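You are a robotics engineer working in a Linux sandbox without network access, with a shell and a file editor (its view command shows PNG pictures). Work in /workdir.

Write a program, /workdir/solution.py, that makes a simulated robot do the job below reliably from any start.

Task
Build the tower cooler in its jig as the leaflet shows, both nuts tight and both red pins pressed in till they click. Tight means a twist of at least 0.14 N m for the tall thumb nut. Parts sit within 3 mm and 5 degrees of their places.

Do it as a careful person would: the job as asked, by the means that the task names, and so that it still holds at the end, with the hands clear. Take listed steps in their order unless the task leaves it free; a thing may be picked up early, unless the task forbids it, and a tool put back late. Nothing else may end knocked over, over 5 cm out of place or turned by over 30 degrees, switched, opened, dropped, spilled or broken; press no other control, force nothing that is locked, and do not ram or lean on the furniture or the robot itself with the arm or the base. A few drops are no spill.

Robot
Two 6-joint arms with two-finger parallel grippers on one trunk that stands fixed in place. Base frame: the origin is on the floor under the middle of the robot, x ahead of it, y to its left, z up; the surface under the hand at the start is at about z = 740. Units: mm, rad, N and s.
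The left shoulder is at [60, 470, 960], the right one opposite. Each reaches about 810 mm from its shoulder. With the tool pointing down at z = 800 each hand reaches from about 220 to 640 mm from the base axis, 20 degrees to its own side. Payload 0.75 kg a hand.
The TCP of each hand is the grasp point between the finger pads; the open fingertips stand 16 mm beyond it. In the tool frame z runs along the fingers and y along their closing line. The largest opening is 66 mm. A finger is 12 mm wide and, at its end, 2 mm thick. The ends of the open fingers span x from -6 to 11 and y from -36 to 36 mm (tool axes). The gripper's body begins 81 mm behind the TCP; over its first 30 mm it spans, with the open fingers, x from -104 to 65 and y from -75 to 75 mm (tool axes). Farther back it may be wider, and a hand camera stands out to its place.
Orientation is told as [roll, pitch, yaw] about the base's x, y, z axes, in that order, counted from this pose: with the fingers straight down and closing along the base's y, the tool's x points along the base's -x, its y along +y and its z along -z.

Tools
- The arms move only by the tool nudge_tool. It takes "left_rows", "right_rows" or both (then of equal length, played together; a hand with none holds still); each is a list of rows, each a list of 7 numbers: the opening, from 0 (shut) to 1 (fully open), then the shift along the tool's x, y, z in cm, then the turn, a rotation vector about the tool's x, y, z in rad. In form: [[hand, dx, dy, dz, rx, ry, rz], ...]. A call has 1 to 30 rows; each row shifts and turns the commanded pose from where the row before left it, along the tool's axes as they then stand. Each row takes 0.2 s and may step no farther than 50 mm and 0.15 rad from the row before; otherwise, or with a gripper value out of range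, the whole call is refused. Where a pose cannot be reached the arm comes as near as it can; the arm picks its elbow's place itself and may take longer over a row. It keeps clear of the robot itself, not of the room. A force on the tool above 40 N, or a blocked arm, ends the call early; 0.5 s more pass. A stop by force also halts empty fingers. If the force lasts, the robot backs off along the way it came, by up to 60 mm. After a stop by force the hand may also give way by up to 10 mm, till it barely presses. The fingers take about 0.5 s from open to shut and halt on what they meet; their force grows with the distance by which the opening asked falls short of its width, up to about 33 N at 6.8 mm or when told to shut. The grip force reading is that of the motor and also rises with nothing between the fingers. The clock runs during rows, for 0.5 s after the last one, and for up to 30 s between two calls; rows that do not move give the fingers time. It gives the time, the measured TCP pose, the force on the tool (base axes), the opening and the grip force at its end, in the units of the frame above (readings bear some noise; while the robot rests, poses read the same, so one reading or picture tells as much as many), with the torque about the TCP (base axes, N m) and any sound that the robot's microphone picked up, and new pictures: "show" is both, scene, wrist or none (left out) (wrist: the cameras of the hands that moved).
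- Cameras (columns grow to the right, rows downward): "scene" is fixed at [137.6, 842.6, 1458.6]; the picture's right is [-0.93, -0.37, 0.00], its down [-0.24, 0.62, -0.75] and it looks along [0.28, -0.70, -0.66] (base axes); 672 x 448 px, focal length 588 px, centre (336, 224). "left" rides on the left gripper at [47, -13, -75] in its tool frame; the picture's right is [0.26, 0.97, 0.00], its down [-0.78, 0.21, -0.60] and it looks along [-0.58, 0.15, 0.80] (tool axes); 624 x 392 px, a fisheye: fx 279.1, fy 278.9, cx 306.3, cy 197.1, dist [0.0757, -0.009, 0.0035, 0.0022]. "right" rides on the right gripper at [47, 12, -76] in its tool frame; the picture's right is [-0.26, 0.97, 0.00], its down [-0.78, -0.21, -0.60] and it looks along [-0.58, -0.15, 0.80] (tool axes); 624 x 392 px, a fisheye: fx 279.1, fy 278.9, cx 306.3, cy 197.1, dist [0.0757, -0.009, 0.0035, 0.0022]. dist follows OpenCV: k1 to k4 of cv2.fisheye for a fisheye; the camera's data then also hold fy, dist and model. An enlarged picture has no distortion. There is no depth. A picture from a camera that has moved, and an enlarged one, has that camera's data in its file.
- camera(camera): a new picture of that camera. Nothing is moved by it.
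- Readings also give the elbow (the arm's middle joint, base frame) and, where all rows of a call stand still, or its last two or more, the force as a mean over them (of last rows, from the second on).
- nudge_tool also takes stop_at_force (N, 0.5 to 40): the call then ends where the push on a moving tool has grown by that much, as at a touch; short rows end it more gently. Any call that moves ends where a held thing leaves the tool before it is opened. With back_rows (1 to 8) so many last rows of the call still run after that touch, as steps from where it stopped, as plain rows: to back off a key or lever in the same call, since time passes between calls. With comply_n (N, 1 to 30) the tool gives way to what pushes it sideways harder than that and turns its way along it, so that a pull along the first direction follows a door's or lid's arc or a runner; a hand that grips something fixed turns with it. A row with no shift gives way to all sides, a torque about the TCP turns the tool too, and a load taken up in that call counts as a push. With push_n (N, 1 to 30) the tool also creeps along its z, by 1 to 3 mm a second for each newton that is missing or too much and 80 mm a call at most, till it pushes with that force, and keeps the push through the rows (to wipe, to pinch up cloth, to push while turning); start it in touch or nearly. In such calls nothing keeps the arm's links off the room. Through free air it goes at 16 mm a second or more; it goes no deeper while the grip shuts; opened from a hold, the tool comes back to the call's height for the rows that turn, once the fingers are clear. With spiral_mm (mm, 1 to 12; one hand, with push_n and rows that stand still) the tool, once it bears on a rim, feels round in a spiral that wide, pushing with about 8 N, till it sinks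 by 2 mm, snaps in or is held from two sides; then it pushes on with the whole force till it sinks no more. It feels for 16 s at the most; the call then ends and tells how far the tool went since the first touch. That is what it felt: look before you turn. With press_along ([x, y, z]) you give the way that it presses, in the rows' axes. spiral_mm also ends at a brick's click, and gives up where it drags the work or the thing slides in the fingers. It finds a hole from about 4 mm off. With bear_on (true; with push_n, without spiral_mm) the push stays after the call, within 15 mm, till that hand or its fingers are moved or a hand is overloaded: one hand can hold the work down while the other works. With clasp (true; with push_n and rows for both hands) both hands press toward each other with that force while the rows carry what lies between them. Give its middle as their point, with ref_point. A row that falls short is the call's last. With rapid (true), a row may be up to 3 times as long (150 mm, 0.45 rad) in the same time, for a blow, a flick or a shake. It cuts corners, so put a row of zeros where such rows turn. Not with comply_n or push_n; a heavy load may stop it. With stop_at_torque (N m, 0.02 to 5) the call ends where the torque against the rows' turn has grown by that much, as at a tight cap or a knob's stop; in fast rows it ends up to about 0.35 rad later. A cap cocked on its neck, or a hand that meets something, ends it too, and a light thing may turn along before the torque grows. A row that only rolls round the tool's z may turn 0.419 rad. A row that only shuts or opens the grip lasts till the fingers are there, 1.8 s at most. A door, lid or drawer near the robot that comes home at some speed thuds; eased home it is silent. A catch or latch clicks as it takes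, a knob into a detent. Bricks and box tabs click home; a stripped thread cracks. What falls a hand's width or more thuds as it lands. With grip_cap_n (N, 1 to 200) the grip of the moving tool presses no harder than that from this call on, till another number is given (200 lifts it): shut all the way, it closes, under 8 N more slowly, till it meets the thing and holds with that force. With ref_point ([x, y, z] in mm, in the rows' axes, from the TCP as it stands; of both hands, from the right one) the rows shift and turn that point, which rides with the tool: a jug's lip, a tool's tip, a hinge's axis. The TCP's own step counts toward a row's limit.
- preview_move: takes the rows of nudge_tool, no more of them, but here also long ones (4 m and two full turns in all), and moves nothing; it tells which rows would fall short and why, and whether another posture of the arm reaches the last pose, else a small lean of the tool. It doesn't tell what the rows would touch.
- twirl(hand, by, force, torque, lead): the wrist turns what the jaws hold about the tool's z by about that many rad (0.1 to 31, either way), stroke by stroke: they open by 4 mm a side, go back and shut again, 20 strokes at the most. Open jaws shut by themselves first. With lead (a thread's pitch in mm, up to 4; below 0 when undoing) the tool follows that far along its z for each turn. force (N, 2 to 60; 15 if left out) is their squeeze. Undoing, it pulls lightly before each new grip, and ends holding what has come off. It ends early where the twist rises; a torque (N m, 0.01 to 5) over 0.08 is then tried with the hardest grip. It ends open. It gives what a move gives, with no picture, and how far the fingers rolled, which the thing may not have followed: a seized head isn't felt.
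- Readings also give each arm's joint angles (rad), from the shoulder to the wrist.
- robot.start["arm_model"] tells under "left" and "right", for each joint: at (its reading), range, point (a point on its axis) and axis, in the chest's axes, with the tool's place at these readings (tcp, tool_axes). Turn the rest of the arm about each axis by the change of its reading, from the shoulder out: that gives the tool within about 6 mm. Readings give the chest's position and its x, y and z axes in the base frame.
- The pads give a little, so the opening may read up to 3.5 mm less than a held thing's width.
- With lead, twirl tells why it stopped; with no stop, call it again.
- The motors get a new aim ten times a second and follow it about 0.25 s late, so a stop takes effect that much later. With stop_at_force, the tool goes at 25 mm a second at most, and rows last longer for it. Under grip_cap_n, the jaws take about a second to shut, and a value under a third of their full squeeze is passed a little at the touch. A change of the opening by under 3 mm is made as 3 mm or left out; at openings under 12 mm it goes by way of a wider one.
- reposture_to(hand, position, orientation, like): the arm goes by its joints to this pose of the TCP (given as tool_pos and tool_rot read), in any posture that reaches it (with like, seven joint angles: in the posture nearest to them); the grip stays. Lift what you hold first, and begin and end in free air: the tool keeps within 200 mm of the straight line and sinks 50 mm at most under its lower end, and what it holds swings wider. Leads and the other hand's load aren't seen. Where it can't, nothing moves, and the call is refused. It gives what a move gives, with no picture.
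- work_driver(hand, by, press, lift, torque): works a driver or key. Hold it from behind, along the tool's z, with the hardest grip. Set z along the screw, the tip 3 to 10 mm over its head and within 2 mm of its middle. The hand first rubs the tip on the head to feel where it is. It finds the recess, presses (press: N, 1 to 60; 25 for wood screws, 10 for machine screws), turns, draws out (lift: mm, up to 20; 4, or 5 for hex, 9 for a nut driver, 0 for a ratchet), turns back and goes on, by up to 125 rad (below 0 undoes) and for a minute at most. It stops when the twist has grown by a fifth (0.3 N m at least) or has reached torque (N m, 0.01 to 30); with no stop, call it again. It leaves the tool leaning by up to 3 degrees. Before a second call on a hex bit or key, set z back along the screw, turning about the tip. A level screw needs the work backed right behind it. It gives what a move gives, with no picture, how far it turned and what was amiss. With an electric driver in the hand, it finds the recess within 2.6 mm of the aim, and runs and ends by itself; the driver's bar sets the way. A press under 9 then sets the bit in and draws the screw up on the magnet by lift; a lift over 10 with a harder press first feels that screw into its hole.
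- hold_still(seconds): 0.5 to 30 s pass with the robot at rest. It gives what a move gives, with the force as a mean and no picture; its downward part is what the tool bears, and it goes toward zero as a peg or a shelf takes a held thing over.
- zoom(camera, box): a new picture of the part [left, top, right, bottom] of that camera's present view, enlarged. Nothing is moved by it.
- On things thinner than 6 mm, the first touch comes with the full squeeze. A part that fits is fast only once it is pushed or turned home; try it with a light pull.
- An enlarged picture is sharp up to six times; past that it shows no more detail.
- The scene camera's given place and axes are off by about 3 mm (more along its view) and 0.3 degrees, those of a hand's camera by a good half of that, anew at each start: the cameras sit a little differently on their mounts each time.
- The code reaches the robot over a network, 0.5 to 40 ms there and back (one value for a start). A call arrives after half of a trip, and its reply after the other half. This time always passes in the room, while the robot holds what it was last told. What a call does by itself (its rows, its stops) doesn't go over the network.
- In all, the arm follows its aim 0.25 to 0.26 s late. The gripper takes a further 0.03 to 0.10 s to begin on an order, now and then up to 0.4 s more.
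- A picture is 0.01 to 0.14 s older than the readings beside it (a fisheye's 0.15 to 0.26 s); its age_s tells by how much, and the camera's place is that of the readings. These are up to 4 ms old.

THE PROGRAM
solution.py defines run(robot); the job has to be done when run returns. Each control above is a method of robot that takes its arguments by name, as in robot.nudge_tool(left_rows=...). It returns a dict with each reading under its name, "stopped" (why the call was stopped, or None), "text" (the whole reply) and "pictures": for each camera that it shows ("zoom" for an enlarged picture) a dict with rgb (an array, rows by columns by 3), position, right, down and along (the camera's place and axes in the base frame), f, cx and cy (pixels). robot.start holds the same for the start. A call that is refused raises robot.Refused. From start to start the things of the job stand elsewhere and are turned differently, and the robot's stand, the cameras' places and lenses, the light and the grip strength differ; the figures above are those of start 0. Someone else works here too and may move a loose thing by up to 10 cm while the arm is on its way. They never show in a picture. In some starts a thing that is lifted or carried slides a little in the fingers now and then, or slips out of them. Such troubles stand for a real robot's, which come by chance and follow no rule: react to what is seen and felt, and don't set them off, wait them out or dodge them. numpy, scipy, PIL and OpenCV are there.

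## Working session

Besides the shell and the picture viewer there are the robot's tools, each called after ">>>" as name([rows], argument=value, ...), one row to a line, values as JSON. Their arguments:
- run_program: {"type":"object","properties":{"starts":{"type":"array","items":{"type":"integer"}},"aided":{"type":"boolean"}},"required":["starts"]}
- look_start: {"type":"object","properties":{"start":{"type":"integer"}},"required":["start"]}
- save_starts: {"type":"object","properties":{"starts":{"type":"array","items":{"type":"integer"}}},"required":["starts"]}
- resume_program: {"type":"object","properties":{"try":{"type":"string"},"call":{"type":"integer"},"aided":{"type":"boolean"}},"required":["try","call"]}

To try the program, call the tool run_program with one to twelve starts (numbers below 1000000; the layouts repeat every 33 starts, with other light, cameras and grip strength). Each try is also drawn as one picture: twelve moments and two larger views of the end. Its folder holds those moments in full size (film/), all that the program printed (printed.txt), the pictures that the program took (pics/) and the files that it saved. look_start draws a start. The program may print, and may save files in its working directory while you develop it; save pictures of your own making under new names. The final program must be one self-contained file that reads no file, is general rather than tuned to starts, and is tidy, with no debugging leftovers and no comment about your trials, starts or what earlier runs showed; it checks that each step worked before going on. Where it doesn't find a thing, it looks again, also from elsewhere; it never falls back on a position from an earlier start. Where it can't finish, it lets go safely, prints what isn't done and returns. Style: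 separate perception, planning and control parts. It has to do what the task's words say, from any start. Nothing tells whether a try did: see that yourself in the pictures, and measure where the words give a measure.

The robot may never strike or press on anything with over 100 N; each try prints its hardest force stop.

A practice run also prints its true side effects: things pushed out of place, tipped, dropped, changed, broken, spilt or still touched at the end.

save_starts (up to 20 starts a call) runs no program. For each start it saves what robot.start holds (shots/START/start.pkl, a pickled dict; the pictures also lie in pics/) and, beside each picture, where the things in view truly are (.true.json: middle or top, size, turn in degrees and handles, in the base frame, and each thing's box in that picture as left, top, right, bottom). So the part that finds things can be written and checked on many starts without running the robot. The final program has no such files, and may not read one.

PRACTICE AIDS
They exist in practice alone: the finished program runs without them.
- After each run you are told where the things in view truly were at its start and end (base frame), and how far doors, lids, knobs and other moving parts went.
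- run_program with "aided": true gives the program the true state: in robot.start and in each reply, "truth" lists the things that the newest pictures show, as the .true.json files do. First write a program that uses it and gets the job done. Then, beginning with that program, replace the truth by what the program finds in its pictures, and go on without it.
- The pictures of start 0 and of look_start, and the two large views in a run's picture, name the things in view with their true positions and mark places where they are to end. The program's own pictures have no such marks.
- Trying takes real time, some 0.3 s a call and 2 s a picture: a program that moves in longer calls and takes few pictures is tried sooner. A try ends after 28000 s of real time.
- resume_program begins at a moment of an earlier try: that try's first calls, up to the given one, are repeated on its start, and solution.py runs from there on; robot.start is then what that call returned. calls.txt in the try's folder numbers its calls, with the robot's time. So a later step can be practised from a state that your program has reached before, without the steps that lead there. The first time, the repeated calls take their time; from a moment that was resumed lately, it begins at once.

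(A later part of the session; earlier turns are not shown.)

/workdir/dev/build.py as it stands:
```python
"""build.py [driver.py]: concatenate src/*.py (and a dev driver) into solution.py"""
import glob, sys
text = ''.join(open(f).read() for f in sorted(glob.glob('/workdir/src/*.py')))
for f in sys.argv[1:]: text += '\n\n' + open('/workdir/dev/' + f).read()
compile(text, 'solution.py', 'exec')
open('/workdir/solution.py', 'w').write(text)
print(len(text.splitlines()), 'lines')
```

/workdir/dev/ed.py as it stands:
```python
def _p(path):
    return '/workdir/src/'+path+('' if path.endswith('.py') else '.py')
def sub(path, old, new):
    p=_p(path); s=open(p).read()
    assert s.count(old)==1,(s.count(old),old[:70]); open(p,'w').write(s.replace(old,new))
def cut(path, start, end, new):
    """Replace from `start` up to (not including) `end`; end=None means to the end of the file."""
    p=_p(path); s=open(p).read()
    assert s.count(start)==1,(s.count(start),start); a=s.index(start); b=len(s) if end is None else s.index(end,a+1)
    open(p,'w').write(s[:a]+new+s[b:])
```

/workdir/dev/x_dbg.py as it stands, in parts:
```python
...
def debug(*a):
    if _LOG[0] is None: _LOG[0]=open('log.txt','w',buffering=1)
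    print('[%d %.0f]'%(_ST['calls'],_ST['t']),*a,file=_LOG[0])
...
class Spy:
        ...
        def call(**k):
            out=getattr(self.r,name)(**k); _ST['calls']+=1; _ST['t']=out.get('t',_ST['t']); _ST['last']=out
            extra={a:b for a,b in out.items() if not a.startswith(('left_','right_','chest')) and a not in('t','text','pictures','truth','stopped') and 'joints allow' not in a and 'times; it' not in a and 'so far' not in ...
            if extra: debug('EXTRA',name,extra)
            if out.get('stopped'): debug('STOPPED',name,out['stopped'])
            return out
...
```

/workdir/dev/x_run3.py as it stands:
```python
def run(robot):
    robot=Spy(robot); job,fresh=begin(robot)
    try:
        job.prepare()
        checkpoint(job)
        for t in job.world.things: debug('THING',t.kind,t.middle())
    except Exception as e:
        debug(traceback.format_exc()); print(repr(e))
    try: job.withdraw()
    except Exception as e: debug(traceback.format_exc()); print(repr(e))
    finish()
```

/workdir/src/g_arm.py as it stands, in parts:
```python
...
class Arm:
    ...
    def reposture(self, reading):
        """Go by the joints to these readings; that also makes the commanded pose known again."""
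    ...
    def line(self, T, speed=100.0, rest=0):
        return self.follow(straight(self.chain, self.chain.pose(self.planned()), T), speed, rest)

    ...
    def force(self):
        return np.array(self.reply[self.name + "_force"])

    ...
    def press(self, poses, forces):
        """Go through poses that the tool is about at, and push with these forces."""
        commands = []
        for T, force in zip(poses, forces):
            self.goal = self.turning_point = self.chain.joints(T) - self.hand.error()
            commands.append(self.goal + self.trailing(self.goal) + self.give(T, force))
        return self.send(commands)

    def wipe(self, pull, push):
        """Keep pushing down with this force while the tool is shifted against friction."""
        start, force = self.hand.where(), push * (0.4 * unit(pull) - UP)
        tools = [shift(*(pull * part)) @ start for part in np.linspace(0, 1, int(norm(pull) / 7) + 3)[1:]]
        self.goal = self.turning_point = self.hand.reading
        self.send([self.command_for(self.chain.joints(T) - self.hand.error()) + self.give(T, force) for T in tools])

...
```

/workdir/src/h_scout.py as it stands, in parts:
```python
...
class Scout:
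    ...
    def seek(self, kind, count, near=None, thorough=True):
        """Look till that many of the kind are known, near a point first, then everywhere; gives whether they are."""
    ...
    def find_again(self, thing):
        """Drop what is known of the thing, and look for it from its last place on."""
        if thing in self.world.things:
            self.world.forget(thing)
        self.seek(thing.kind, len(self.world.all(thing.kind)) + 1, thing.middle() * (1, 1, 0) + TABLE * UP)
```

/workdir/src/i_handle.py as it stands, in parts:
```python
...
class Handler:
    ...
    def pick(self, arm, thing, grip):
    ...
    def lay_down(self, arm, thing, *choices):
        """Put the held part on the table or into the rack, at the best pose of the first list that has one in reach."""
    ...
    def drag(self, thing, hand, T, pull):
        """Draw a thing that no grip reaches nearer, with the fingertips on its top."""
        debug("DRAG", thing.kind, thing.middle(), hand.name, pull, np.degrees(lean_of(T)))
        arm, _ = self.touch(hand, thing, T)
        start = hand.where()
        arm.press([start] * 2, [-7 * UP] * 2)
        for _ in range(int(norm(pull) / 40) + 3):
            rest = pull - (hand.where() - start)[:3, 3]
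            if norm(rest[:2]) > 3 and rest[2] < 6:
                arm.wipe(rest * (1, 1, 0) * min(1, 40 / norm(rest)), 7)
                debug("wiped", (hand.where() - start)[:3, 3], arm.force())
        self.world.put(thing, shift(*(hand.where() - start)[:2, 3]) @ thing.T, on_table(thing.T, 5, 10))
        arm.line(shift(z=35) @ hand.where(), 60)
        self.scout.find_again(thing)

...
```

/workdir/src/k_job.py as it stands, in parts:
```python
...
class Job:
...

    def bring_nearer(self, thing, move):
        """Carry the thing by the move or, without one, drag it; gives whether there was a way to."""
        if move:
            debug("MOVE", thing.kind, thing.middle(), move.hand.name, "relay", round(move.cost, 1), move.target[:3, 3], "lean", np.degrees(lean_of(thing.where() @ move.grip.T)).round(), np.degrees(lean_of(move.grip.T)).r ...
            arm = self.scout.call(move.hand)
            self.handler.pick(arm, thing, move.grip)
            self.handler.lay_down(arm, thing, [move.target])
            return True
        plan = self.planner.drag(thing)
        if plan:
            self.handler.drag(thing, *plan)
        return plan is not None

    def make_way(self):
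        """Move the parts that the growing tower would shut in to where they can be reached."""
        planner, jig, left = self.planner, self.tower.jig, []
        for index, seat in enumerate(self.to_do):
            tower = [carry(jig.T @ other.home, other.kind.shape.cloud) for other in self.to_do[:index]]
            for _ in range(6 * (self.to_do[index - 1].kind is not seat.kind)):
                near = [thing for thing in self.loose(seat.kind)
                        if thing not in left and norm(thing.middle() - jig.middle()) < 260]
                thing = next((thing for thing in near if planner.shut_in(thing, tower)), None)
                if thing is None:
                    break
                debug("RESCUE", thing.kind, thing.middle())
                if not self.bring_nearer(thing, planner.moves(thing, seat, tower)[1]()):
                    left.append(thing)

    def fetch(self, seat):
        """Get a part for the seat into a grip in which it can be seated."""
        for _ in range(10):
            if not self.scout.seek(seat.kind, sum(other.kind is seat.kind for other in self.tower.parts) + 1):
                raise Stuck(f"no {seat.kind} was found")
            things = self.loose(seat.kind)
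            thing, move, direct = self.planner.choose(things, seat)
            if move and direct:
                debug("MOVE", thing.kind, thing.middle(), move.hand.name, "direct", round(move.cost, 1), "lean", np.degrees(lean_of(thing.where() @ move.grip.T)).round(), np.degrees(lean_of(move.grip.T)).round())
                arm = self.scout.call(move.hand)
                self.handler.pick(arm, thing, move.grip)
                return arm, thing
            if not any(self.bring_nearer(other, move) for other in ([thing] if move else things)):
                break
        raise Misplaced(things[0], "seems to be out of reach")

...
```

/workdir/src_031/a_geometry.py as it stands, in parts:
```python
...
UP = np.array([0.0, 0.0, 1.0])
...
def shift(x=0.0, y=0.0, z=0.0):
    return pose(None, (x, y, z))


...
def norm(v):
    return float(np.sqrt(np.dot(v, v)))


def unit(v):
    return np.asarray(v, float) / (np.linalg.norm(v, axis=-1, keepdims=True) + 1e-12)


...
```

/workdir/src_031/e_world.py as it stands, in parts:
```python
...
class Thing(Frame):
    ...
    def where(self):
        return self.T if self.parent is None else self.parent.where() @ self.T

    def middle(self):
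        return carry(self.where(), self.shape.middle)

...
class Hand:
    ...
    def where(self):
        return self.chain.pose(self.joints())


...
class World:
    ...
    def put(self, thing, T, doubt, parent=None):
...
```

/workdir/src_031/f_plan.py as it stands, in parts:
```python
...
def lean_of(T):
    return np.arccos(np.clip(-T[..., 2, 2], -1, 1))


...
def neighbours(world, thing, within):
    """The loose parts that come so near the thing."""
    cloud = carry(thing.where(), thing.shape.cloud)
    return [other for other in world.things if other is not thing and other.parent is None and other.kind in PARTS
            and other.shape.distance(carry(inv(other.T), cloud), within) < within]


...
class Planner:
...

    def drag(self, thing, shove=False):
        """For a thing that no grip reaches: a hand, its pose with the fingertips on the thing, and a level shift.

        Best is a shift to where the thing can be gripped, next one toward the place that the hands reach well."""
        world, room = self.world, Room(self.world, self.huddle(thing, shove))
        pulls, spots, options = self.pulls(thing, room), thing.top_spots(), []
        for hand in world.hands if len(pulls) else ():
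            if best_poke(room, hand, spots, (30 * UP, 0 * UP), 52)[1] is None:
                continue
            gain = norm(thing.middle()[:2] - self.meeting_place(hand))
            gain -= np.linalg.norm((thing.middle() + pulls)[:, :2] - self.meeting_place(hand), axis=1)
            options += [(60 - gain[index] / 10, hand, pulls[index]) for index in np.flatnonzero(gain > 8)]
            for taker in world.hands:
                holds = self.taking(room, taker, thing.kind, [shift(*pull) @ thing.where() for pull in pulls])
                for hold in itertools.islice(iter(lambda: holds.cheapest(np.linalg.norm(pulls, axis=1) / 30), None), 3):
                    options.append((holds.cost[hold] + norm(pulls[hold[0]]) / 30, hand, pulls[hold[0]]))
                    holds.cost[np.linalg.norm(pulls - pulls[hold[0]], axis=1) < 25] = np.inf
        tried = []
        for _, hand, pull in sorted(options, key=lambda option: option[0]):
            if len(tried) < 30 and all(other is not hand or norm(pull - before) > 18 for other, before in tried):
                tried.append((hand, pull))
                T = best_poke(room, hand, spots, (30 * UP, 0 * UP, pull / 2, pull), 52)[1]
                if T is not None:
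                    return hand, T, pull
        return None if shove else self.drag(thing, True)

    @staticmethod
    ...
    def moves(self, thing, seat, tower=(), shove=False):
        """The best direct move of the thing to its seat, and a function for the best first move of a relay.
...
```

```bash
cd /workdir; for s in 8 41 74 107; do echo == $s; grep "DRAG\|wiped\|TROUBLE\|examined\|MOVE\|gone\|pick fit\|gripped" runs/032_start$s/log.txt | cut -c1-170; done
```

```text
== 8
[38 58] DRAG copper pack [ 683.43 -120.14  744.21] right [-75.  129.9   0. ] 40.00000000000001
[40 76] pick fit copper pack 0.84 500 [ 0.2 -0.2 -0.   0.  -0.1 -0.3]
[48 84] wiped [-28.2   44.71  -0.09] [ 6.9  3.2 -2.4]
[49 86] wiped [-53.18  86.05  -0.28] [-3.6 -4.8  5.5]
[50 88] wiped [-78.21 127.11  -0.2 ] [-4.2 -6.2  5.7]
[51 90] wiped [-77.28 130.15  -0.37] [-7.5 -4.8  5.1]
[60 110] examined [619.87 -11.79 752.23] [(copper pack, np.float64(1.55), array([624.02,  -9.74, 744.2 ]), array([0., 0., 1.]))]
[60 110] DRAG copper pack [623.23 -10.36 744.18] right [-20.   0.   0.] 48.0
[62 131] pick fit copper pack 0.8 500 [-1.2  1.2  0.  -0.   0.1 -0. ]
[71 138] wiped [-27.16   5.75  -0.67] [ 4.1  5.9 -2.4]
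[72 139] wiped [-15.71  -9.83  -5.06] [-5.1 -2.3  5. ]
[73 140] wiped [-23.71   0.27  -7.9 ] [-1.9 -7.2  6.2]
[80 152] examined [633.42 -15.07 748.  ] [(copper pack, np.float64(1.6), array([634.5 , -15.86, 744.2 ]), array([ 0., -0.,  1.]))]
[80 152] DRAG copper pack [633.96 -15.93 744.2 ] right [-25.98 -15.     0.  ] 52.0
[82 172] pick fit copper pack 0.79 500 [-0.7  0.7 -0.   0.   0.1  0.2]
[91 180] wiped [-27.12 -15.72  -0.2 ] [ 5.8  4.2 -3. ]
[98 192] examined [627.34 -18.72 748.  ] [(copper pack, np.float64(1.61), array([627.55, -19.1 , 744.2 ]), array([-0.,  0.,  1.]))]
[98 192] DRAG copper pack [627.47 -18.99 744.2 ] left [-21.21  21.21   0.  ] 52.0
[101 213] pick fit copper pack 0.81 500 [-1.1  1.1 -0.  -0.  -0.1  0.3]
[109 221] wiped [-19.51  24.57   0.27] [ 3.3 -3.6 -4.3]
[110 222] wiped [-30.16  12.67  -4.81] [-3.1  3.9  6.3]
[112 224] TROUBLE Mishap('the left arm was stopped: stopped in row 3 (left hand): the force on the tool passed its limit at 40 N (the readings are from after the stop); t
[114 227] DRAG copper pack [626.31 -17.93 744.19] left [-21.21  21.21   0.  ] 52.0
[116 229] pick fit copper pack 0.85 500 [  5.9   7.    0.1   0.   -0.3 -12.8]
[124 238] wiped [-20.17  22.63   0.01] [ 3.6 -3.2 -4.1]
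[132 254] examined [630.18  -9.27 748.  ] [(copper pack, np.float64(1.53), array([632.09,  -8.59, 744.2 ]), array([0., 0., 1.]))]
[132 254] DRAG copper pack [631.64  -9.01 744.2 ] right [-28.28 -28.28   0.  ] 40.00000000000001
[135 278] pick fit copper pack 0.91 308 [ 0.5 -0.2  0.   0.   0.  -0.1]
[144 286] wiped [-27.36 -31.5    0.19] [ 6.3  3.7 -0.2]
[145 287] wiped [-34.82 -23.34  -0.11] [-3.9 -5.2  7. ]
[146 288] wiped [-25.03 -36.57  -0.05] [-4.8 -0.6  6.3]
[147 289] wiped [-34.87 -23.65   0.17] [-3.2 -5.5  7.3]
[154 298] examined [596.51 -31.01 752.32] [(copper pack, np.float64(1.53), array([597.09, -31.24, 744.2 ]), array([0., 0., 1.]))]
[154 298] DRAG copper pack [597.41 -31.78 744.2 ] left [-40.   0.   0.] 44.0
[158 325] pick fit copper pack 0.82 500 [ 1.   0.   0.  -0.   0.   0.4]
[167 334] wiped [-46.75  -4.84  -0.03] [ 4.4 -5.7 -1.6]
[168 335] wiped [-36.18   5.87   0.04] [-6.   4.1  6.7]
[169 336] wiped [-46.55  -4.86  -0.03] [-3.4  6.4  6.9]
[170 338] wiped [-35.83   6.66   0.18] [-5.9  3.7  6.2]
[179 357] examined [587.32 -40.19 752.32] [(copper pack, np.float64(1.6), array([587.96, -35.25, 744.2 ]), array([0., 0., 1.]))]
[179 357] MOVE copper pack [587.51 -35.34 744.21] right relay 12.3 [ 345. -340.  740.] lean 35.0 35.0
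[181 376] pick fit copper pack 0.9 500 [-0.7 -0.1  0.   0.  -0.  -0.1]
[187 381] gripped 49.1 32.1 [ 0.3 -0.1  1.1 -0.1  0.1 -0.2]
[191 385] TROUBLE Mishap('the copper pack slipped out of the right hand') 
[199 396] examined [584.47 -51.55 752.31] [(copper pack, np.float64(1.62), array([585.86, -47.06, 744.2 ]), array([-0., -0.,  1.]))]
[199 396] DRAG copper pack [585.54 -46.95 744.2 ] left [-25.98  15.     0.  ] 44.0
[203 424] pick fit copper pack 0.82 500 [-0.7 -0.1  0.   0.  -0.   0.4]
[211 432] wiped [-28.32  14.37   0.  ] [ 5.6 -5.3 -0.9]
[220 452] examined [569.47 -45.47 752.32] [(copper pack, np.float64(1.62), array([568.6 , -37.44, 744.2 ]), array([-0., -0.,  1.]))]
[220 452] MOVE copper pack [568.42 -37.37 744.2 ] right relay 11.1 [ 345. -340.  740.] lean 35.0 35.0
[222 470] pick fit copper pack 0.91 500 [ 0.3 -0.5 -0.  -0.   0.  -0.1]
[228 476] gripped 49.1 32.0 [-0.2 -1.   0.9  0.2 -0.1 -0.1]
== 41
[38 58] DRAG copper pack [ 681.83 -122.12  744.21] right [-70.   121.24   0.  ] 36.0
[40 77] pick fit copper pack 0.83 500 [ 0.8  0.1 -0.   0.  -0.1 -0.4]
[47 84] wiped [-29.7   44.19   0.08] [ 7.7  3.5 -2.1]
[48 86] wiped [-55.29  84.26  -0.34] [-4.1 -5.4  6.7]
[49 88] wiped [-78.36 127.1   -0.55] [-4.  -6.9  6.9]
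[50 89] wiped [-66.7  113.15  -0.45] [-2.6  0.8  5.9]
[52 91] TROUBLE Mishap('the right arm was stopped: out of reach') 
[54 94] DRAG copper pack [ 682.56 -121.97  744.19] right [-70.   121.24   0.  ] 44.0
[56 97] pick fit copper pack 0.12 500 [0. 0. 0. 0. 0. 0.]
[56 97] TROUBLE Misplaced('the copper pack is not where it was') 
[64 109] examined [608.96  -3.39 752.2 ] [(copper pack, np.float64(1.49), array([610.73,  -1.01, 744.2 ]), array([-0.,  0.,  1.]))]
[64 109] DRAG copper pack [610.41  -1.27 744.19] right [ -7.76 -28.98   0.  ] 44.0
[67 135] pick fit copper pack 0.89 374 [-0.8  0.7  0.  -0.1  0.  -0.2]
[77 144] wiped [ -4.98 -36.68   0.15] [ 4.4  5.3 -0.7]
[78 145] wiped [-13.86 -23.18  -0.12] [-1.8 -5.9  5.7]
[79 146] wiped [ -5.   -33.41   0.08] [-4.1 -0.3  7.9]
[87 163] examined [606.8  -33.12 752.22] [(copper pack, np.float64(1.48), array([608.67, -35.27, 744.2 ]), array([ 0., -0.,  1.]))]
[87 163] DRAG copper pack [608.17 -35.42 744.2 ] left [-7.76 28.98  0.  ] 52.0
[90 186] pick fit copper pack 0.7 500 [ 0.2 -1.4 -0.   0.   0.  -0.1]
[100 195] wiped [-3.21 33.62 -0.31] [ 1.9 -3.4 -4.5]
[101 196] wiped [-16.57  19.03  -0.37] [ 3.6 -2.5 -3.3]
[102 197] wiped [-0.11 38.54  0.51] [ 2.4 -3.2 -5. ]
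[110 212] examined [606.78 -26.3  752.25] [(copper pack, np.float64(1.48), array([608.  , -24.26, 744.2 ]), array([0., 0., 1.]))]
[110 212] DRAG copper pack [607.86 -25.25 744.19] right [-10.   -17.32   0.  ] 40.00000000000001
[113 237] pick fit copper pack 0.89 314 [-0.4 -1.2 -0.   0.   0.  -0.2]
[122 246] wiped [ -8.36 -22.07  -0.21] [ 5.6  5.1 -1.1]
[123 246] wiped [-16.37 -10.97  -0.33] [-2.9 -5.7  7.5]
[124 248] wiped [ -6.12 -23.63  -0.17] [-4.8 -0.8  6.7]
[131 257] examined [600.97 -58.55 752.24] [(copper pack, np.float64(1.53), array([605.24, -48.04, 744.2 ]), array([0., 0., 1.]))]
[131 257] DRAG copper pack [604.07 -48.1  744.2 ] right [-40.   0.   0.] 32.0
[133 272] pick fit copper pack 0.92 406 [-0.3 -0.4 -0.   0.   0.  -0.3]
[143 281] wiped [-44.     4.47   0.27] [ 5.1  4.  -1.3]
[144 282] wiped [-35.97  -6.72   0.37] [ 3.2  3.9 -2.4]
[145 283] wiped [-44.94   4.91   0.26] [-2.6 -5.8  5.7]
[146 284] wiped [-36.62  -4.68   0.16] [-3.5 -0.9  7.1]
[153 295] examined [570.91 -55.4  752.27] [(copper pack, np.float64(1.04), array([576.38, -42.33, 742.98]), array([ 0.01, -0.03,  1.  ]))]
[153 295] examined [570.91 -55.4  752.27] [(aluminium pack, np.float64(1.41), array([532.8 ,  18.25, 744.2 ]), array([-0.,  0.,  1.]))]
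[153 295] MOVE copper pack [576.2  -43.13 743.81] right relay 4.4 [ 345. -340.  740.] lean 29.0 28.0
[156 332] pick fit copper pack 0.93 500 [-0.4  1.   0.4  0.3  0.1 -0.3]
[162 337] gripped 49.0 32.9 [-0.2 -0.3  0.7 -0.1 -0.2 -0.1]
== 74
[38 59] DRAG copper pack [ 680.84 -121.73  744.21] right [-75.  129.9   0. ] 40.00000000000001
[40 78] pick fit copper pack 0.92 303 [-0.1  0.2 -0.  -0.  -0.  -0.2]
[50 87] wiped [-26.63  47.95   8.04] [ 4.1  4.7 -1.5]
[51 89] wiped [-60.94  89.26  -3.78] [-5.6 -4.9  1.6]
[52 91] wiped [-70.9  117.1   -7.78] [  0.1 -11.4   5.1]
[59 101] examined [ 675.37 -110.73  748.  ] [(copper pack, np.float64(1.61), array([ 677.32, -112.43,  744.2 ]), array([-0., -0.,  1.]))]
[59 101] DRAG copper pack [ 677.22 -113.09  744.19] right [-70.   121.24   0.  ] 40.00000000000001
[61 119] pick fit copper pack 0.91 296 [-0.2 -0.1 -0.  -0.  -0.  -0.1]
[70 128] wiped [-28.12  42.75   1.14] [-1.7 -2.7  7.9]
[71 130] wiped [-54.66  84.08  -0.29] [-5.  -6.4  5.3]
[72 132] wiped [-78.64 127.85  -0.3 ] [-5.3 -5.8  6.5]
[73 133] wiped [-65.19 112.14  -0.86] [-7.5 -3.7  5.2]
[74 134] wiped [-76.56 126.3   -0.6 ] [-5.3 -7.4  6.4]
[75 135] wiped [-65.53 112.73  -0.75] [-7.2 -5.2  5.9]
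[82 145] examined [633.11 -37.07 748.  ] [(copper pack, np.float64(1.58), array([636.03, -37.49, 744.2 ]), array([-0., -0.,  1.]))]
[82 145] DRAG copper pack [635.7  -37.87 744.19] right [-34.64  20.     0.  ] 40.00000000000001
[84 163] pick fit copper pack 0.8 500 [-0.6 -0.1 -0.  -0.  -0.1 -0.1]
[93 171] wiped [-44.28  27.31   0.04] [ 6.3  6.6 -2. ]
[94 172] wiped [-29.92  12.43   0.02] [-6.4 -4.   7.1]
[95 173] wiped [-40.78  25.29   0.21] [-4.  -6.7  5.6]
[96 174] wiped [-30.94  13.96   0.29] [-5.5 -0.9  6.1]
[103 185] examined [620.03 -29.73 752.29] [(copper pack, np.float64(1.57), array([620.27, -30.56, 744.2 ]), array([ 0., -0.,  1.]))]
[103 185] DRAG copper pack [620.72 -31.31 744.19] right [-19.32  -5.18   0.  ] 36.0
[105 203] pick fit copper pack 0.78 500 [ 0.3 -0.2 -0.   0.   0.1 -0.1]
[114 211] wiped [-24.3   -3.7   -0.09] [ 5.8  5.5 -0.3]
[115 212] wiped [-16.93 -11.72  -0.1 ] [-6.4 -3.8  6.1]
[116 213] wiped [-25.68   1.18  -0.11] [-3.1 -4.6  5.6]
[123 224] examined [601.37 -28.1  752.32] [(copper pack, np.float64(1.52), array([601.26, -29.62, 744.2 ]), array([-0., -0.,  1.]))]
[123 224] MOVE copper pack [601.47 -30.15 744.2 ] right relay 13.9 [ 345. -340.  740.] lean 35.0 35.0
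[126 245] pick fit copper pack 0.93 500 [ 0.4  0.2  0.  -0.  -0.  -0.1]
[132 251] gripped 49.6 29.3 [-0.5  0.3  0.4  0.1  0.1 -0.1]
== 107
[38 61] DRAG copper pack [ 682.31 -121.57  744.21] right [-75.  129.9   0. ] 40.00000000000001
[40 82] pick fit copper pack 0.9 312 [-0.3  0.6 -0.  -0.  -0.  -0. ]
[50 92] wiped [-28.02  48.18   8.33] [-2.5 -0.7 -0.9]
[51 94] wiped [-60.68  92.4   -0.12] [-6.  -4.8  0.7]
[52 96] wiped [-70.79 121.22  -2.54] [ 1.6 -8.8  3.2]
[53 97] wiped [-83.   133.85  -8.27] [-4.6 -7.3  3.5]
[65 129] examined [ 671.19 -102.67  748.  ] [(copper pack, np.float64(1.58), array([ 671.94, -103.68,  744.2 ]), array([0., 0., 1.]))]
[65 129] DRAG copper pack [ 671.41 -103.81  744.18] right [-65.   112.58   0.  ] 40.00000000000001
[67 148] pick fit copper pack 0.82 500 [-0.   0.9 -0.   0.   0.1  0.2]
[75 156] wiped [-25.98  41.8   -0.59] [-3.  -5.2  6.2]
[76 158] wiped [-51.85  83.91  -0.68] [-4.8 -6.1  6.6]
[77 159] wiped [-72.   119.92  -0.77] [-5.2 -7.1  6.3]
[78 161] wiped [-62.1  108.47  -1.1 ] [-2.8  1.2  6.8]
[79 162] wiped [-72.24 120.54  -0.81] [-1.  -3.9  6.8]
[80 163] wiped [-60.05 106.16  -0.85] [-8.1 -3.   5.9]
[88 178] examined [610.49   1.42 752.26] [(copper pack, np.float64(1.6), array([610.33,   0.86, 744.2 ]), array([-0., -0.,  1.]))]
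[88 178] DRAG copper pack [610.12   3.08 744.21] right [ -7.76 -28.98   0.  ] 48.0
[91 200] pick fit copper pack 0.69 500 [ 2.2 -0.6  0.   0.  -0.1 -0.2]
[100 209] wiped [ -5.46 -36.51   0.22] [ 4.7  4.7 -1.7]
[101 210] wiped [-16.98 -18.69   0.17] [-2.9 -4.2  6.2]
[102 211] wiped [ -1.38 -40.6    0.19] [ 4.7  4.2 -2.6]
[109 222] examined [607.94 -24.39 752.31] [(copper pack, np.float64(1.53), array([609.58, -26.1 , 744.2 ]), array([-0.,  0.,  1.]))]
[109 222] DRAG copper pack [608.98 -25.63 744.19] left [-5.18 19.32  0.  ] 44.0
[112 244] pick fit copper pack 0.78 500 [-1.2  0.5 -0.   0.  -0.1  0.5]
[119 251] wiped [-3.53 25.64  0.04] [ 6.8 -5.5 -1.4]
[120 252] wiped [-10.1   15.74  -0.07] [-3.4  5.5  5.1]
[121 253] wiped [-1.19 24.88  0.  ] [-6.3  2.5  7. ]
[129 268] examined [608.65  -1.45 752.33] [(copper pack, np.float64(1.51), array([609.45,  -2.63, 744.2 ]), array([-0.,  0.,  1.]))]
[129 268] DRAG copper pack [609.17  -2.42 744.19] left [-69.28  40.     0.  ] 40.00000000000001
[132 291] pick fit copper pack 0.74 500 [-0.8  1.1 -0.   0.  -0.1  0.5]
[142 300] wiped [-36.    20.91  -0.03] [ 5.3 -4.4 -1.1]
[143 302] wiped [-71.58  42.18   0.18] [ 3.7 -3.9 -2.1]
[144 303] wiped [-71.23  42.26   0.15] [-4.2  3.9  5.2]
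[151 314] examined [589.19  13.36 752.35] [(copper pack, np.float64(1.04), array([589.5 ,  15.16, 743.17]), array([ 0.01, -0.02,  1.  ]))]
[151 314] examined [589.19  13.36 752.35] [(aluminium pack, np.float64(1.58), array([532.02,  11.97, 744.2 ]), array([-0.,  0.,  1.]))]
```

```bash
cd /workdir/dev; cat > /tmp/a.py <<'EOF'
import pickle, numpy as np, sys
np.set_printoptions(precision=2,suppress=True,linewidth=220)
def show(run,a,b):
    for n,name,cmd,goal,rd,head,trail,F,T,load in pickle.load(open(f'/workdir/runs/{run}/arm.pkl','rb')):
        if a<=n<=b: print(n,name[0],'cmd-rd',np.degrees(cmd-rd),'trail',np.degrees(trail),'goal-rd',np.degrees(goal-rd),head.astype(int),F)
    print(np.degrees(rd))
for a in sys.argv[1:]:
    r,x,y=a.split(':'); show(r,int(x),int(y))
EOF
python3 /tmp/a.py 032_start8:41:52 032_start74:41:53 032_start8:160:171
```

```text
41 r cmd-rd [ 0.17 -0.05 -0.92 -0.37  0.19  0.47] trail [ 0.12 -0.43 -0.6   0.1  -0.2  -0.15] goal-rd [ 0.05  0.38 -0.32 -0.47  0.39  0.62] [ 1  1 -1  1 -1 -1] [1.9, 1.8, 1.8]
42 r cmd-rd [ 0.13 -0.5  -0.7  -0.03 -0.11  0.06] trail [ 0.12 -0.43 -0.6   0.1  -0.2  -0.15] goal-rd [ 0.01 -0.07 -0.1  -0.13  0.09  0.21] [ 1  1 -1  1 -1 -1] [-5.5, -2.3, 1.6]
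43 r cmd-rd [ 0.15 -0.31 -0.8  -0.04 -0.39  0.09] trail [ 0.13 -0.46 -0.65  0.03 -0.16 -0.05] goal-rd [ 0.03  0.14 -0.15 -0.07 -0.23  0.14] [ 1  1 -1  1 -1 -1] [-4.4, -2.1, 1.6]
44 r cmd-rd [ 0.14 -0.46 -0.79  0.04 -0.44  0.03] trail [ 0.14 -0.41 -0.71 -0.   -0.26  0.02] goal-rd [ 0.   -0.06 -0.08  0.04 -0.17  0.01] [ 1  1 -1  1 -1 -1] [-5.9, -2.3, 1.5]
45 r cmd-rd [ 0.14 -0.31 -0.59  0.19 -0.78 -0.17] trail [ 0.14 -0.43 -0.75  0.02 -0.34  0.02] goal-rd [-0.    0.12  0.15  0.17 -0.44 -0.19] [ 1  1 -1  1 -1 -1] [-6.9, -2.2, 2.9]
46 r cmd-rd [ 0.09 -0.21 -0.3   0.43 -0.77 -0.45] trail [ 0.14 -0.43 -0.75  0.02 -0.34  0.02] goal-rd [-0.05  0.22  0.44  0.41 -0.43 -0.48] [ 1  1 -1  1 -1 -1] [-6.6, -3.3, 4.4]
47 r cmd-rd [ 0.08  0.02 -0.22 -0.11  0.24  0.1 ] trail [ 0.14 -0.43 -0.75  0.02 -0.34  0.02] goal-rd [-0.06 -0.06  0.16  0.56 -0.    0.08] [ 1  1 -1  1 -1 -1] [-5.5, -0.4, 5.4]
48 r cmd-rd [ 0.21 -2.82 -0.12  0.08  0.02  0.12] trail [ 0.14 -3.62 -0.1  -0.1  -0.32  0.15] goal-rd [-1.05  0.28 -0.38  0.12 -0.44 -0.03] [ 1 -1  1 -1 -1  1] [6.9, 3.2, -2.4]
49 r cmd-rd [ 0.59  0.23 -0.65 -0.01  0.29  0.42] trail [ 0.13 -0.43 -0.74 -0.1  -0.32  0.15] goal-rd [-0.66  0.15 -0.27 -0.12 -0.14  0.27] [ 1  1 -1 -1 -1  1] [-3.6, -4.8, 5.5]
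50 r cmd-rd [ 0.67  0.63 -1.4  -0.6   0.92  1.  ] trail [ 0.13 -0.43 -0.72 -0.1   0.12  0.15] goal-rd [-0.57  0.55 -1.03 -0.86  0.1   0.85] [ 1  1 -1 -1  1  1] [-4.2, -6.2, 5.7]
51 r cmd-rd [-0.01  0.45 -1.24 -0.2   0.64  0.2 ] trail [ 0.13 -0.43 -0.71 -0.1   0.12  0.15] goal-rd [-0.16  0.42 -0.81  0.15  0.19  0.05] [ 1  1 -1 -1  1  1] [-7.5, -4.8, 5.1]
52 r cmd-rd [ 0.2  -3.28  0.12 -0.17 -0.04  0.29] trail [ 0.13 -3.61 -0.1  -0.1   0.12  0.15] goal-rd [ 0.07  0.33  0.22 -0.07 -0.16  0.14] [ 1 -1  1 -1  1  1] [6.6, 4.8, -2.3]
[  0.44 -30.09 123.81   0.57  86.87  55.64]
41 r cmd-rd [ 0.09 -0.4  -0.66  0.32 -0.23 -0.26] trail [ 0.12 -0.43 -0.6   0.1  -0.2  -0.15] goal-rd [-0.03  0.04 -0.06  0.22 -0.03 -0.11] [ 1  1 -1  1 -1 -1] [-5.2, -2.8, 1.5]
42 r cmd-rd [ 0.14 -0.61 -0.36  0.04 -0.52 -0.04] trail [ 0.12 -0.43 -0.6   0.1  -0.2  -0.15] goal-rd [ 0.02 -0.18  0.24 -0.06 -0.32  0.11] [ 1  1 -1  1 -1 -1] [-6.1, -3.2, 2.0]
43 r cmd-rd [ 0.12 -0.6  -0.35  0.18 -0.63 -0.24] trail [ 0.13 -0.5  -0.49  0.07 -0.34 -0.09] goal-rd [-0.   -0.11  0.14  0.11 -0.29 -0.14] [ 1  1 -1  1 -1 -1] [-5.3, -3.4, 2.7]
44 r cmd-rd [ 0.11 -0.52 -0.24  0.28 -0.92 -0.36] trail [ 0.13 -0.53 -0.43  0.13 -0.47 -0.17] goal-rd [-0.02  0.01  0.19  0.15 -0.46 -0.19] [ 1  1 -1  1 -1 -1] [-5.6, -1.6, 2.4]
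45 r cmd-rd [ 0.11 -0.47 -0.38  0.25 -0.99 -0.38] trail [ 0.12 -0.53 -0.35  0.2  -0.66 -0.26] goal-rd [-0.01  0.06 -0.03  0.05 -0.32 -0.11] [ 1  1 -1  1 -1 -1] [-5.7, -2.0, 2.3]
46 r cmd-rd [ 0.08 -0.58 -0.23  0.32 -0.72 -0.31] trail [ 0.12 -0.53 -0.35  0.2  -0.66 -0.26] goal-rd [-0.04 -0.05  0.12  0.11 -0.06 -0.05] [ 1  1 -1  1 -1 -1] [-4.4, -2.2, 1.8]
47 r cmd-rd [ 0.08 -0.41 -0.19  0.36 -0.62 -0.45] trail [ 0.12 -0.53 -0.35  0.2  -0.65 -0.26] goal-rd [-0.03  0.12  0.16  0.16  0.03 -0.18] [ 1  1 -1  1 -1 -1] [-5.6, -3.4, 3.3]
48 r cmd-rd [ 0.11 -0.21 -0.14  0.16 -0.65 -0.24] trail [ 0.12 -0.53 -0.35  0.2  -0.65 -0.26] goal-rd [-0.01  0.32  0.21 -0.04 -0.01  0.02] [ 1  1 -1  1 -1 -1] [-6.6, -4.2, 4.6]
49 r cmd-rd [ 0.16 -0.1   0.11 -0.33  0.16  0.56] trail [ 0.12 -0.53 -0.35  0.2  -0.65 -0.26] goal-rd [ 0.04 -0.08  0.1  -0.44  0.07  0.82] [ 1  1 -1  1 -1 -1] [-1.5, -2.2, 4.9]
50 r cmd-rd [ 0.06 -2.29  0.11  0.18 -0.28  0.32] trail [ 0.12 -3.64 -0.1  -0.1  -0.64  0.15] goal-rd [-1.17  0.84 -0.15 -0.29 -0.37  0.17] [ 1 -1  1 -1 -1  1] [4.1, 4.7, -1.5]
51 r cmd-rd [ 0.21 -0.21 -1.28 -0.41  0.65  0.44] trail [ 0.12 -0.53 -0.36 -0.1   0.12  0.15] goal-rd [-1.03 -0.19 -1.27 -1.03 -0.13  0.29] [ 1  1 -1 -1  1  1] [-5.6, -4.9, 1.6]
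52 r cmd-rd [ 1.89  0.05 -0.57  0.94 -0.06  2.21] trail [ 0.12 -0.52 -0.41 -0.1   0.12  0.15] goal-rd [ 0.71  0.08 -0.49  0.18 -0.69  2.06] [ 1  1 -1 -1  1  1] [0.1, -11.4, 5.1]
53 r cmd-rd [-0.04 -3.14 -0.31 -0.3   0.41  0.14] trail [-0.12 -3.6  -0.1   0.14  0.12 -0.18] goal-rd [ 0.08  0.45 -0.21 -0.44  0.29  0.31] [-1 -1  1  1  1 -1] [3.8, 5.0, -2.3]
[  0.48 -30.14 124.16   0.52  86.84  55.17]
160 l cmd-rd [ 0.14 -0.52 -0.68  0.05 -0.08  0.02] trail [ 0.12 -0.45 -0.6   0.1  -0.2  -0.15] goal-rd [ 0.02 -0.06 -0.08 -0.05  0.12  0.17] [ 1  1 -1  1 -1 -1] [-5.7, 5.4, 1.3]
161 l cmd-rd [ 0.12 -0.54 -0.71  0.26 -0.5  -0.2 ] trail [ 0.13 -0.47 -0.64  0.08 -0.15 -0.07] goal-rd [-0.01 -0.06 -0.08  0.19 -0.35 -0.14] [ 1  1 -1  1 -1 -1] [-6.9, 6.3, 2.5]
162 l cmd-rd [ 0.08 -0.64 -0.32  0.57 -0.94 -0.51] trail [ 0.12 -0.5  -0.67  0.17 -0.3  -0.14] goal-rd [-0.04 -0.15  0.35  0.41 -0.63 -0.38] [ 1  1 -1  1 -1 -1] [-6.4, 6.4, 1.9]
163 l cmd-rd [ 0.09 -0.61 -0.17 -0.28 -0.93  0.44] trail [ 0.1  -0.55 -0.51  0.37 -0.59 -0.32] goal-rd [-0.02 -0.06  0.34 -0.65 -0.34  0.76] [ 1  1 -1  1 -1 -1] [-3.1, 2.9, 2.9]
164 l cmd-rd [ 0.07 -0.28 -0.44 -0.06 -0.56  0.19] trail [ 0.1  -0.55 -0.51  0.37 -0.58 -0.32] goal-rd [-0.04  0.27  0.08 -0.43  0.02  0.51] [ 1  1 -1  1 -1 -1] [-3.4, 2.7, 2.8]
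165 l cmd-rd [ 0.07  0.04 -0.62 -0.02 -0.44  0.2 ] trail [ 0.1  -0.55 -0.51  0.37 -0.58 -0.32] goal-rd [-0.03  0.58 -0.11 -0.39  0.13  0.52] [ 1  1 -1  1 -1 -1] [-6.5, 5.4, 5.1]
166 l cmd-rd [ 0.06  0.02 -0.26  0.48  0.48 -0.62] trail [ 0.1  -0.55 -0.51  0.37 -0.58 -0.32] goal-rd [-0.04  0.04 -0.12  0.26  0.27 -0.3 ] [ 1  1 -1  1 -1 -1] [1.9, -1.9, 5.4]
167 l cmd-rd [ 0.2  -2.97  0.31  0.   -0.19  0.04] trail [ 0.1  -3.65 -0.1  -0.1  -0.44  0.15] goal-rd [-0.67  0.14 -0.02 -0.07 -0.81 -0.11] [ 1 -1  1 -1 -1  1] [4.4, -5.7, -1.6]
168 l cmd-rd [-0.59  0.13 -0.3  -0.39  0.23  0.05] trail [-0.12 -0.53 -0.54  0.3   0.12 -0.26] goal-rd [ 0.61  0.17 -0.09 -0.27 -0.57  0.32] [-1  1 -1  1  1 -1] [-6.0, 4.1, 6.7]
169 l cmd-rd [ 0.57  0.11 -0.27 -0.31  0.3   0.64] trail [ 0.11 -0.53 -0.54 -0.1   0.12  0.15] goal-rd [-0.62  0.15 -0.07 -0.51 -0.58  0.49] [ 1  1 -1 -1  1  1] [-3.4, 6.4, 6.9]
170 l cmd-rd [-0.55  0.16 -0.25 -0.12 -0.01 -0.2 ] trail [-0.12 -0.53 -0.54  0.26  0.12 -0.24] goal-rd [ 0.66  0.2  -0.04  0.09 -0.8   0.04] [-1  1 -1  1  1 -1] [-5.9, 3.7, 6.2]
171 l cmd-rd [-0.12 -3.12  0.25  0.28  0.11 -0.2 ] trail [-0.12 -3.59 -0.1  -0.1   0.12  0.15] goal-rd [-0.    0.47  0.35  0.38 -0.01 -0.35] [-1 -1  1 -1  1  1] [4.9, -5.6, -2.6]
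[  0.44 -30.09 123.81   0.57  86.87  55.64]
```

```bash
cd /workdir; cat > /tmp/e.py <<'EOF'
from ed import *
sub('g_arm', "push * (0.4 * unit(pull) - UP)", "push * (0.12 * unit(pull) - UP)")
cut('i_handle', "        arm.press([start] * 2, [-7 * UP] * 2)\n", "        self.world.put(thing, shift(*(hand.where() - start)", '''        for _ in range(int(norm(pull) / 40) + 2):
            rest = pull - (hand.where() - start)[:3, 3]
            if rest @ unit(pull) > 4 and rest[2] < 6:
                arm.wipe(rest * (1, 1, 0) * min(1, 40 / norm(rest)), 14)
                debug("wiped", (hand.where() - start)[:3, 3], arm.force())
''')
sub('i_handle', """        arm.line(shift(z=35) @ hand.where(), 60)
        self.scout.find_again(thing)""", """        arm.reposture(hand.reading)
        arm.line(shift(z=35) @ hand.where(), 60)
        self.scout.find_again(thing)""")
sub('f_plan', """        \"\"\"For a thing that no grip reaches: a hand, its pose with the fingertips on the thing, and a level shift.

        Best is a shift to where the thing can be gripped, next one toward the place that the hands reach well.\"\"\"
""", """        \"\"\"For a thing that no grip reaches: a hand, its pose with the fingertips on the thing, and a level shift.

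        Best is a shift to where the thing can be gripped. With `partway`, one toward the place that the hands
        reach well will do; with `shove`, one that pushes other parts aside.\"\"\"
""")
sub('f_plan', "    def drag(self, thing, shove=False):", "    def drag(self, thing, partway=False, shove=False):")
sub('f_plan', "for index in np.flatnonzero(gain > 8)]", "for index in np.flatnonzero(gain * partway > 8)]")
sub('f_plan', "        return None if shove else self.drag(thing, True)\n", "        return self.drag(thing, True, True) if partway and not shove else None\n")
cut('k_job', "    def bring_nearer(", "    def make_way", '''    def relay(self, thing, move):
        debug("MOVE", thing.kind, thing.middle(), move.hand.name, "relay", round(move.cost, 1), move.target[:3, 3], "lean", np.degrees(lean_of(thing.where() @ move.grip.T)).round(), np.degrees(lean_of(move.grip.T)).round())
        arm = self.scout.call(move.hand)
        self.handler.pick(arm, thing, move.grip)
        self.handler.lay_down(arm, thing, [move.target])

    def clear_around(self, thing):
        """Carry off one of the loose parts next to the thing; gives whether there was a way to."""
        seats = {seat.kind: seat for seat in self.to_do}
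        for other in neighbours(self.world, thing, 40):
            move = other.kind in seats and self.planner.moves(other, seats[other.kind])[1]()
            if move and norm(move.target[:2, 3] - thing.middle()[:2]) > 170:
                self.relay(other, move)
                return True
        return False

    def bring_nearer(self, thing, move):
        """Carry the thing by the move or, without one, drag it or make room for that; gives whether there was a way."""
        if move:
            self.relay(thing, move)
            return True
        plan = self.planner.drag(thing)
        if plan is None and self.clear_around(thing):
            return True
        plan = plan or self.planner.drag(thing, True)
        if plan:
            self.handler.drag(thing, *plan)
        return plan is not None

''')
sub('k_job', "for _ in range(6 * (self.to_do", "for _ in range(10 * (self.to_do")
sub('k_job', """        for _ in range(10):
            if not self.scout.seek(seat.kind""", """        for _ in range(12):
            if not self.scout.seek(seat.kind""")
EOF
cd dev; PYTHONPATH=. python3 /tmp/e.py; cd ..; python3 dev/build.py x_dbg.py x_run3.py; python3 dev/names.py
```

```text
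3214 lines
once: ['__getattr__', '__repr__', 'peek', 'persistent_id', 'persistent_load', 'reducer_override']
attr? ['append', 'min']
```

>>> run_program(starts=[8,41,74,107])

```text
start 8: the program ran to its end; ended at 200 s after 103 calls; force stops 0; side effects: none; picture: runs/033_start8/film.png
truly, at the start (base frame, mm): grooved base middle [428.0, -306.0, 755.0], turned 55.0 degrees; u-shaped heat pipe middle [543.0, -350.0, 799.0], turned -90.0 degrees; u-shaped heat pipe middle [581.0, -350.0, 799.0], turned -90.0 degrees; u-shaped heat pipe middle [617.0, -350.0, 799.0], turned -90.0 degrees; clamp bridge middle [322.0, -191.0, 758.0], turned -180.0 degrees; copper fin pack middle [677.0, -117.0, 744.0], turned -87.0 degrees; copper fin pack middle [356.0, -52.0, 744.0], turned -73.0 degrees; aluminium fin pack middle [318.0, 155.0, 744.0], turned 96.0 degrees; aluminium fin pack middle [457.0, 278.0, 744.0], turned 32.0 degrees; aluminium fin pack middle [410.0, 147.0, 744.0], turned -75.0 degrees; aluminium fin pack middle [509.0, 143.0, 744.0], turned 82.0 degrees; aluminium fin pack middle [543.0, 11.0, 744.0], turned 91.0 degrees; top cover middle [625.0, 110.0, 748.0], turned 101.0 degrees; clip-on fan middle [385.0, -416.0, 781.0], turned 3.0 degrees; clip-on fan middle [396.0, -598.0, 781.0], turned 47.0 degrees; tall thumb nut middle [475.0, -29.0, 751.0], turned -126.0 degrees
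truly, at the end (base frame, mm): grooved base middle [428.0, -306.0, 755.0], turned 55.0 degrees; u-shaped heat pipe middle [543.0, -350.0, 799.0], turned -90.0 degrees; u-shaped heat pipe middle [581.0, -350.0, 799.0], turned -90.0 degrees; u-shaped heat pipe middle [617.0, -350.0, 799.0], turned -90.0 degrees; clamp bridge middle [322.0, -191.0, 758.0], turned -180.0 degrees; copper fin pack middle [599.0, 120.0, 744.0], turned -90.0 degrees; copper fin pack middle [356.0, -52.0, 744.0], turned -73.0 degrees; aluminium fin pack middle [318.0, 155.0, 744.0], turned 96.0 degrees; aluminium fin pack middle [457.0, 278.0, 744.0], turned 32.0 degrees; aluminium fin pack middle [410.0, 147.0, 744.0], turned -75.0 degrees; aluminium fin pack middle [509.0, 143.0, 744.0], turned 82.0 degrees; aluminium fin pack middle [543.0, 11.0, 744.0], turned 91.0 degrees; top cover middle [333.0, 54.0, 748.0], turned 44.0 degrees; clip-on fan middle [385.0, -416.0, 781.0], turned 3.0 degrees; clip-on fan middle [396.0, -598.0, 781.0], turned 47.0 degrees; tall thumb nut middle [475.0, -29.0, 751.0], turned -126.0 degrees

start 41: the program ran to its end; ended at 250 s after 138 calls; force stops 0; side effects: none; picture: runs/033_start41/film.png
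truly, at the start (base frame, mm): grooved base middle [428.0, -306.0, 755.0], turned 55.0 degrees; u-shaped heat pipe middle [543.0, -350.0, 799.0], turned -90.0 degrees; u-shaped heat pipe middle [581.0, -350.0, 799.0], turned -90.0 degrees; u-shaped heat pipe middle [617.0, -350.0, 799.0], turned -90.0 degrees; clamp bridge middle [322.0, -191.0, 758.0], turned -180.0 degrees; copper fin pack middle [677.0, -117.0, 744.0], turned -87.0 degrees; copper fin pack middle [356.0, -52.0, 744.0], turned -73.0 degrees; aluminium fin pack middle [318.0, 155.0, 744.0], turned 96.0 degrees; aluminium fin pack middle [457.0, 278.0, 744.0], turned 32.0 degrees; aluminium fin pack middle [410.0, 147.0, 744.0], turned -75.0 degrees; aluminium fin pack middle [509.0, 143.0, 744.0], turned 82.0 degrees; aluminium fin pack middle [543.0, 11.0, 744.0], turned 91.0 degrees; top cover middle [625.0, 110.0, 748.0], turned 101.0 degrees; clip-on fan middle [385.0, -416.0, 781.0], turned 3.0 degrees; clip-on fan middle [396.0, -598.0, 781.0], turned 47.0 degrees; tall thumb nut middle [475.0, -29.0, 751.0], turned -126.0 degrees
truly, at the end (base frame, mm): grooved base middle [428.0, -306.0, 755.0], turned 55.0 degrees; u-shaped heat pipe middle [543.0, -350.0, 799.0], turned -90.0 degrees; u-shaped heat pipe middle [581.0, -350.0, 799.0], turned -90.0 degrees; u-shaped heat pipe middle [617.0, -350.0, 799.0], turned -90.0 degrees; clamp bridge middle [322.0, -191.0, 758.0], turned -180.0 degrees; copper fin pack middle [343.0, -340.0, 744.0], turned 23.0 degrees; copper fin pack middle [356.0, -52.0, 744.0], turned -73.0 degrees; aluminium fin pack middle [318.0, 155.0, 744.0], turned 96.0 degrees; aluminium fin pack middle [457.0, 278.0, 744.0], turned 32.0 degrees; aluminium fin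 pack middle [410.0, 147.0, 744.0], turned -75.0 degrees; aluminium fin pack middle [509.0, 143.0, 744.0], turned 82.0 degrees; aluminium fin pack middle [334.0, 47.0, 744.0], turned 45.0 degrees; top cover middle [625.0, 110.0, 748.0], turned 101.0 degrees; clip-on fan middle [385.0, -416.0, 781.0], turned 3.0 degrees; clip-on fan middle [396.0, -598.0, 781.0], turned 47.0 degrees; tall thumb nut middle [475.0, -29.0, 751.0], turned -126.0 degrees

start 74: the program ran to its end; ended at 235 s after 118 calls; force stops 0; side effects: none; picture: runs/033_start74/film.png
truly, at the start (base frame, mm): grooved base middle [428.0, -306.0, 755.0], turned 55.0 degrees; u-shaped heat pipe middle [543.0, -350.0, 799.0], turned -90.0 degrees; u-shaped heat pipe middle [581.0, -350.0, 799.0], turned -90.0 degrees; u-shaped heat pipe middle [617.0, -350.0, 799.0], turned -90.0 degrees; clamp bridge middle [322.0, -191.0, 758.0], turned -180.0 degrees; copper fin pack middle [677.0, -117.0, 744.0], turned -87.0 degrees; copper fin pack middle [356.0, -52.0, 744.0], turned -73.0 degrees; aluminium fin pack middle [318.0, 155.0, 744.0], turned 96.0 degrees; aluminium fin pack middle [457.0, 278.0, 744.0], turned 32.0 degrees; aluminium fin pack middle [410.0, 147.0, 744.0], turned -75.0 degrees; aluminium fin pack middle [509.0, 143.0, 744.0], turned 82.0 degrees; aluminium fin pack middle [543.0, 11.0, 744.0], turned 91.0 degrees; top cover middle [625.0, 110.0, 748.0], turned 101.0 degrees; clip-on fan middle [385.0, -416.0, 781.0], turned 3.0 degrees; clip-on fan middle [396.0, -598.0, 781.0], turned 47.0 degrees; tall thumb nut middle [475.0, -29.0, 751.0], turned -126.0 degrees
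truly, at the end (base frame, mm): grooved base middle [428.0, -306.0, 755.0], turned 55.0 degrees; u-shaped heat pipe middle [543.0, -350.0, 799.0], turned -90.0 degrees; u-shaped heat pipe middle [581.0, -350.0, 799.0], turned -90.0 degrees; u-shaped heat pipe middle [617.0, -350.0, 799.0], turned -90.0 degrees; clamp bridge middle [322.0, -191.0, 758.0], turned -180.0 degrees; copper fin pack middle [585.0, 93.0, 744.0], turned -90.0 degrees; copper fin pack middle [356.0, -52.0, 744.0], turned -73.0 degrees; aluminium fin pack middle [318.0, 155.0, 744.0], turned 96.0 degrees; aluminium fin pack middle [457.0, 278.0, 744.0], turned 32.0 degrees; aluminium fin pack middle [410.0, 147.0, 744.0], turned -75.0 degrees; aluminium fin pack middle [509.0, 143.0, 744.0], turned 82.0 degrees; aluminium fin pack middle [534.0, 40.0, 744.0], turned 89.0 degrees; top cover middle [334.0, 48.0, 748.0], turned 45.0 degrees; clip-on fan middle [385.0, -416.0, 781.0], turned 3.0 degrees; clip-on fan middle [396.0, -598.0, 781.0], turned 47.0 degrees; tall thumb nut middle [475.0, -29.0, 751.0], turned -126.0 degrees
the right arm was stopped: out of reach; trying again
the copper pack is not where it was; trying again
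the aluminium pack is not where it was; trying again

start 107: the program ran to its end; ended at 205 s after 103 calls; force stops 0; side effects: none; picture: runs/033_start107/film.png
truly, at the start (base frame, mm): grooved base middle [428.0, -306.0, 755.0], turned 55.0 degrees; u-shaped heat pipe middle [543.0, -350.0, 799.0], turned -90.0 degrees; u-shaped heat pipe middle [581.0, -350.0, 799.0], turned -90.0 degrees; u-shaped heat pipe middle [617.0, -350.0, 799.0], turned -90.0 degrees; clamp bridge middle [322.0, -191.0, 758.0], turned -180.0 degrees; copper fin pack middle [677.0, -117.0, 744.0], turned -87.0 degrees; copper fin pack middle [356.0, -52.0, 744.0], turned -73.0 degrees; aluminium fin pack middle [318.0, 155.0, 744.0], turned 96.0 degrees; aluminium fin pack middle [457.0, 278.0, 744.0], turned 32.0 degrees; aluminium fin pack middle [410.0, 147.0, 744.0], turned -75.0 degrees; aluminium fin pack middle [509.0, 143.0, 744.0], turned 82.0 degrees; aluminium fin pack middle [543.0, 11.0, 744.0], turned 91.0 degrees; top cover middle [625.0, 110.0, 748.0], turned 101.0 degrees; clip-on fan middle [385.0, -416.0, 781.0], turned 3.0 degrees; clip-on fan middle [396.0, -598.0, 781.0], turned 47.0 degrees; tall thumb nut middle [475.0, -29.0, 751.0], turned -126.0 degrees
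truly, at the end (base frame, mm): grooved base middle [428.0, -306.0, 755.0], turned 55.0 degrees; u-shaped heat pipe middle [543.0, -350.0, 799.0], turned -90.0 degrees; u-shaped heat pipe middle [581.0, -350.0, 799.0], turned -90.0 degrees; u-shaped heat pipe middle [617.0, -350.0, 799.0], turned -90.0 degrees; clamp bridge middle [322.0, -191.0, 758.0], turned -180.0 degrees; copper fin pack middle [539.0, 38.0, 744.0], turned -86.0 degrees; copper fin pack middle [356.0, -52.0, 744.0], turned -73.0 degrees; aluminium fin pack middle [318.0, 155.0, 744.0], turned 96.0 degrees; aluminium fin pack middle [457.0, 278.0, 744.0], turned 32.0 degrees; aluminium fin pack middle [410.0, 147.0, 744.0], turned -75.0 degrees; aluminium fin pack middle [509.0, 143.0, 744.0], turned 82.0 degrees; aluminium fin pack middle [423.0, -15.0, 744.0], turned 90.0 degrees; top cover middle [625.0, 110.0, 748.0], turned 101.0 degrees; clip-on fan middle [385.0, -416.0, 781.0], turned 3.0 degrees; clip-on fan middle [396.0, -598.0, 781.0], turned 47.0 degrees; tall thumb nut middle [475.0, -29.0, 751.0], turned -126.0 degrees
```

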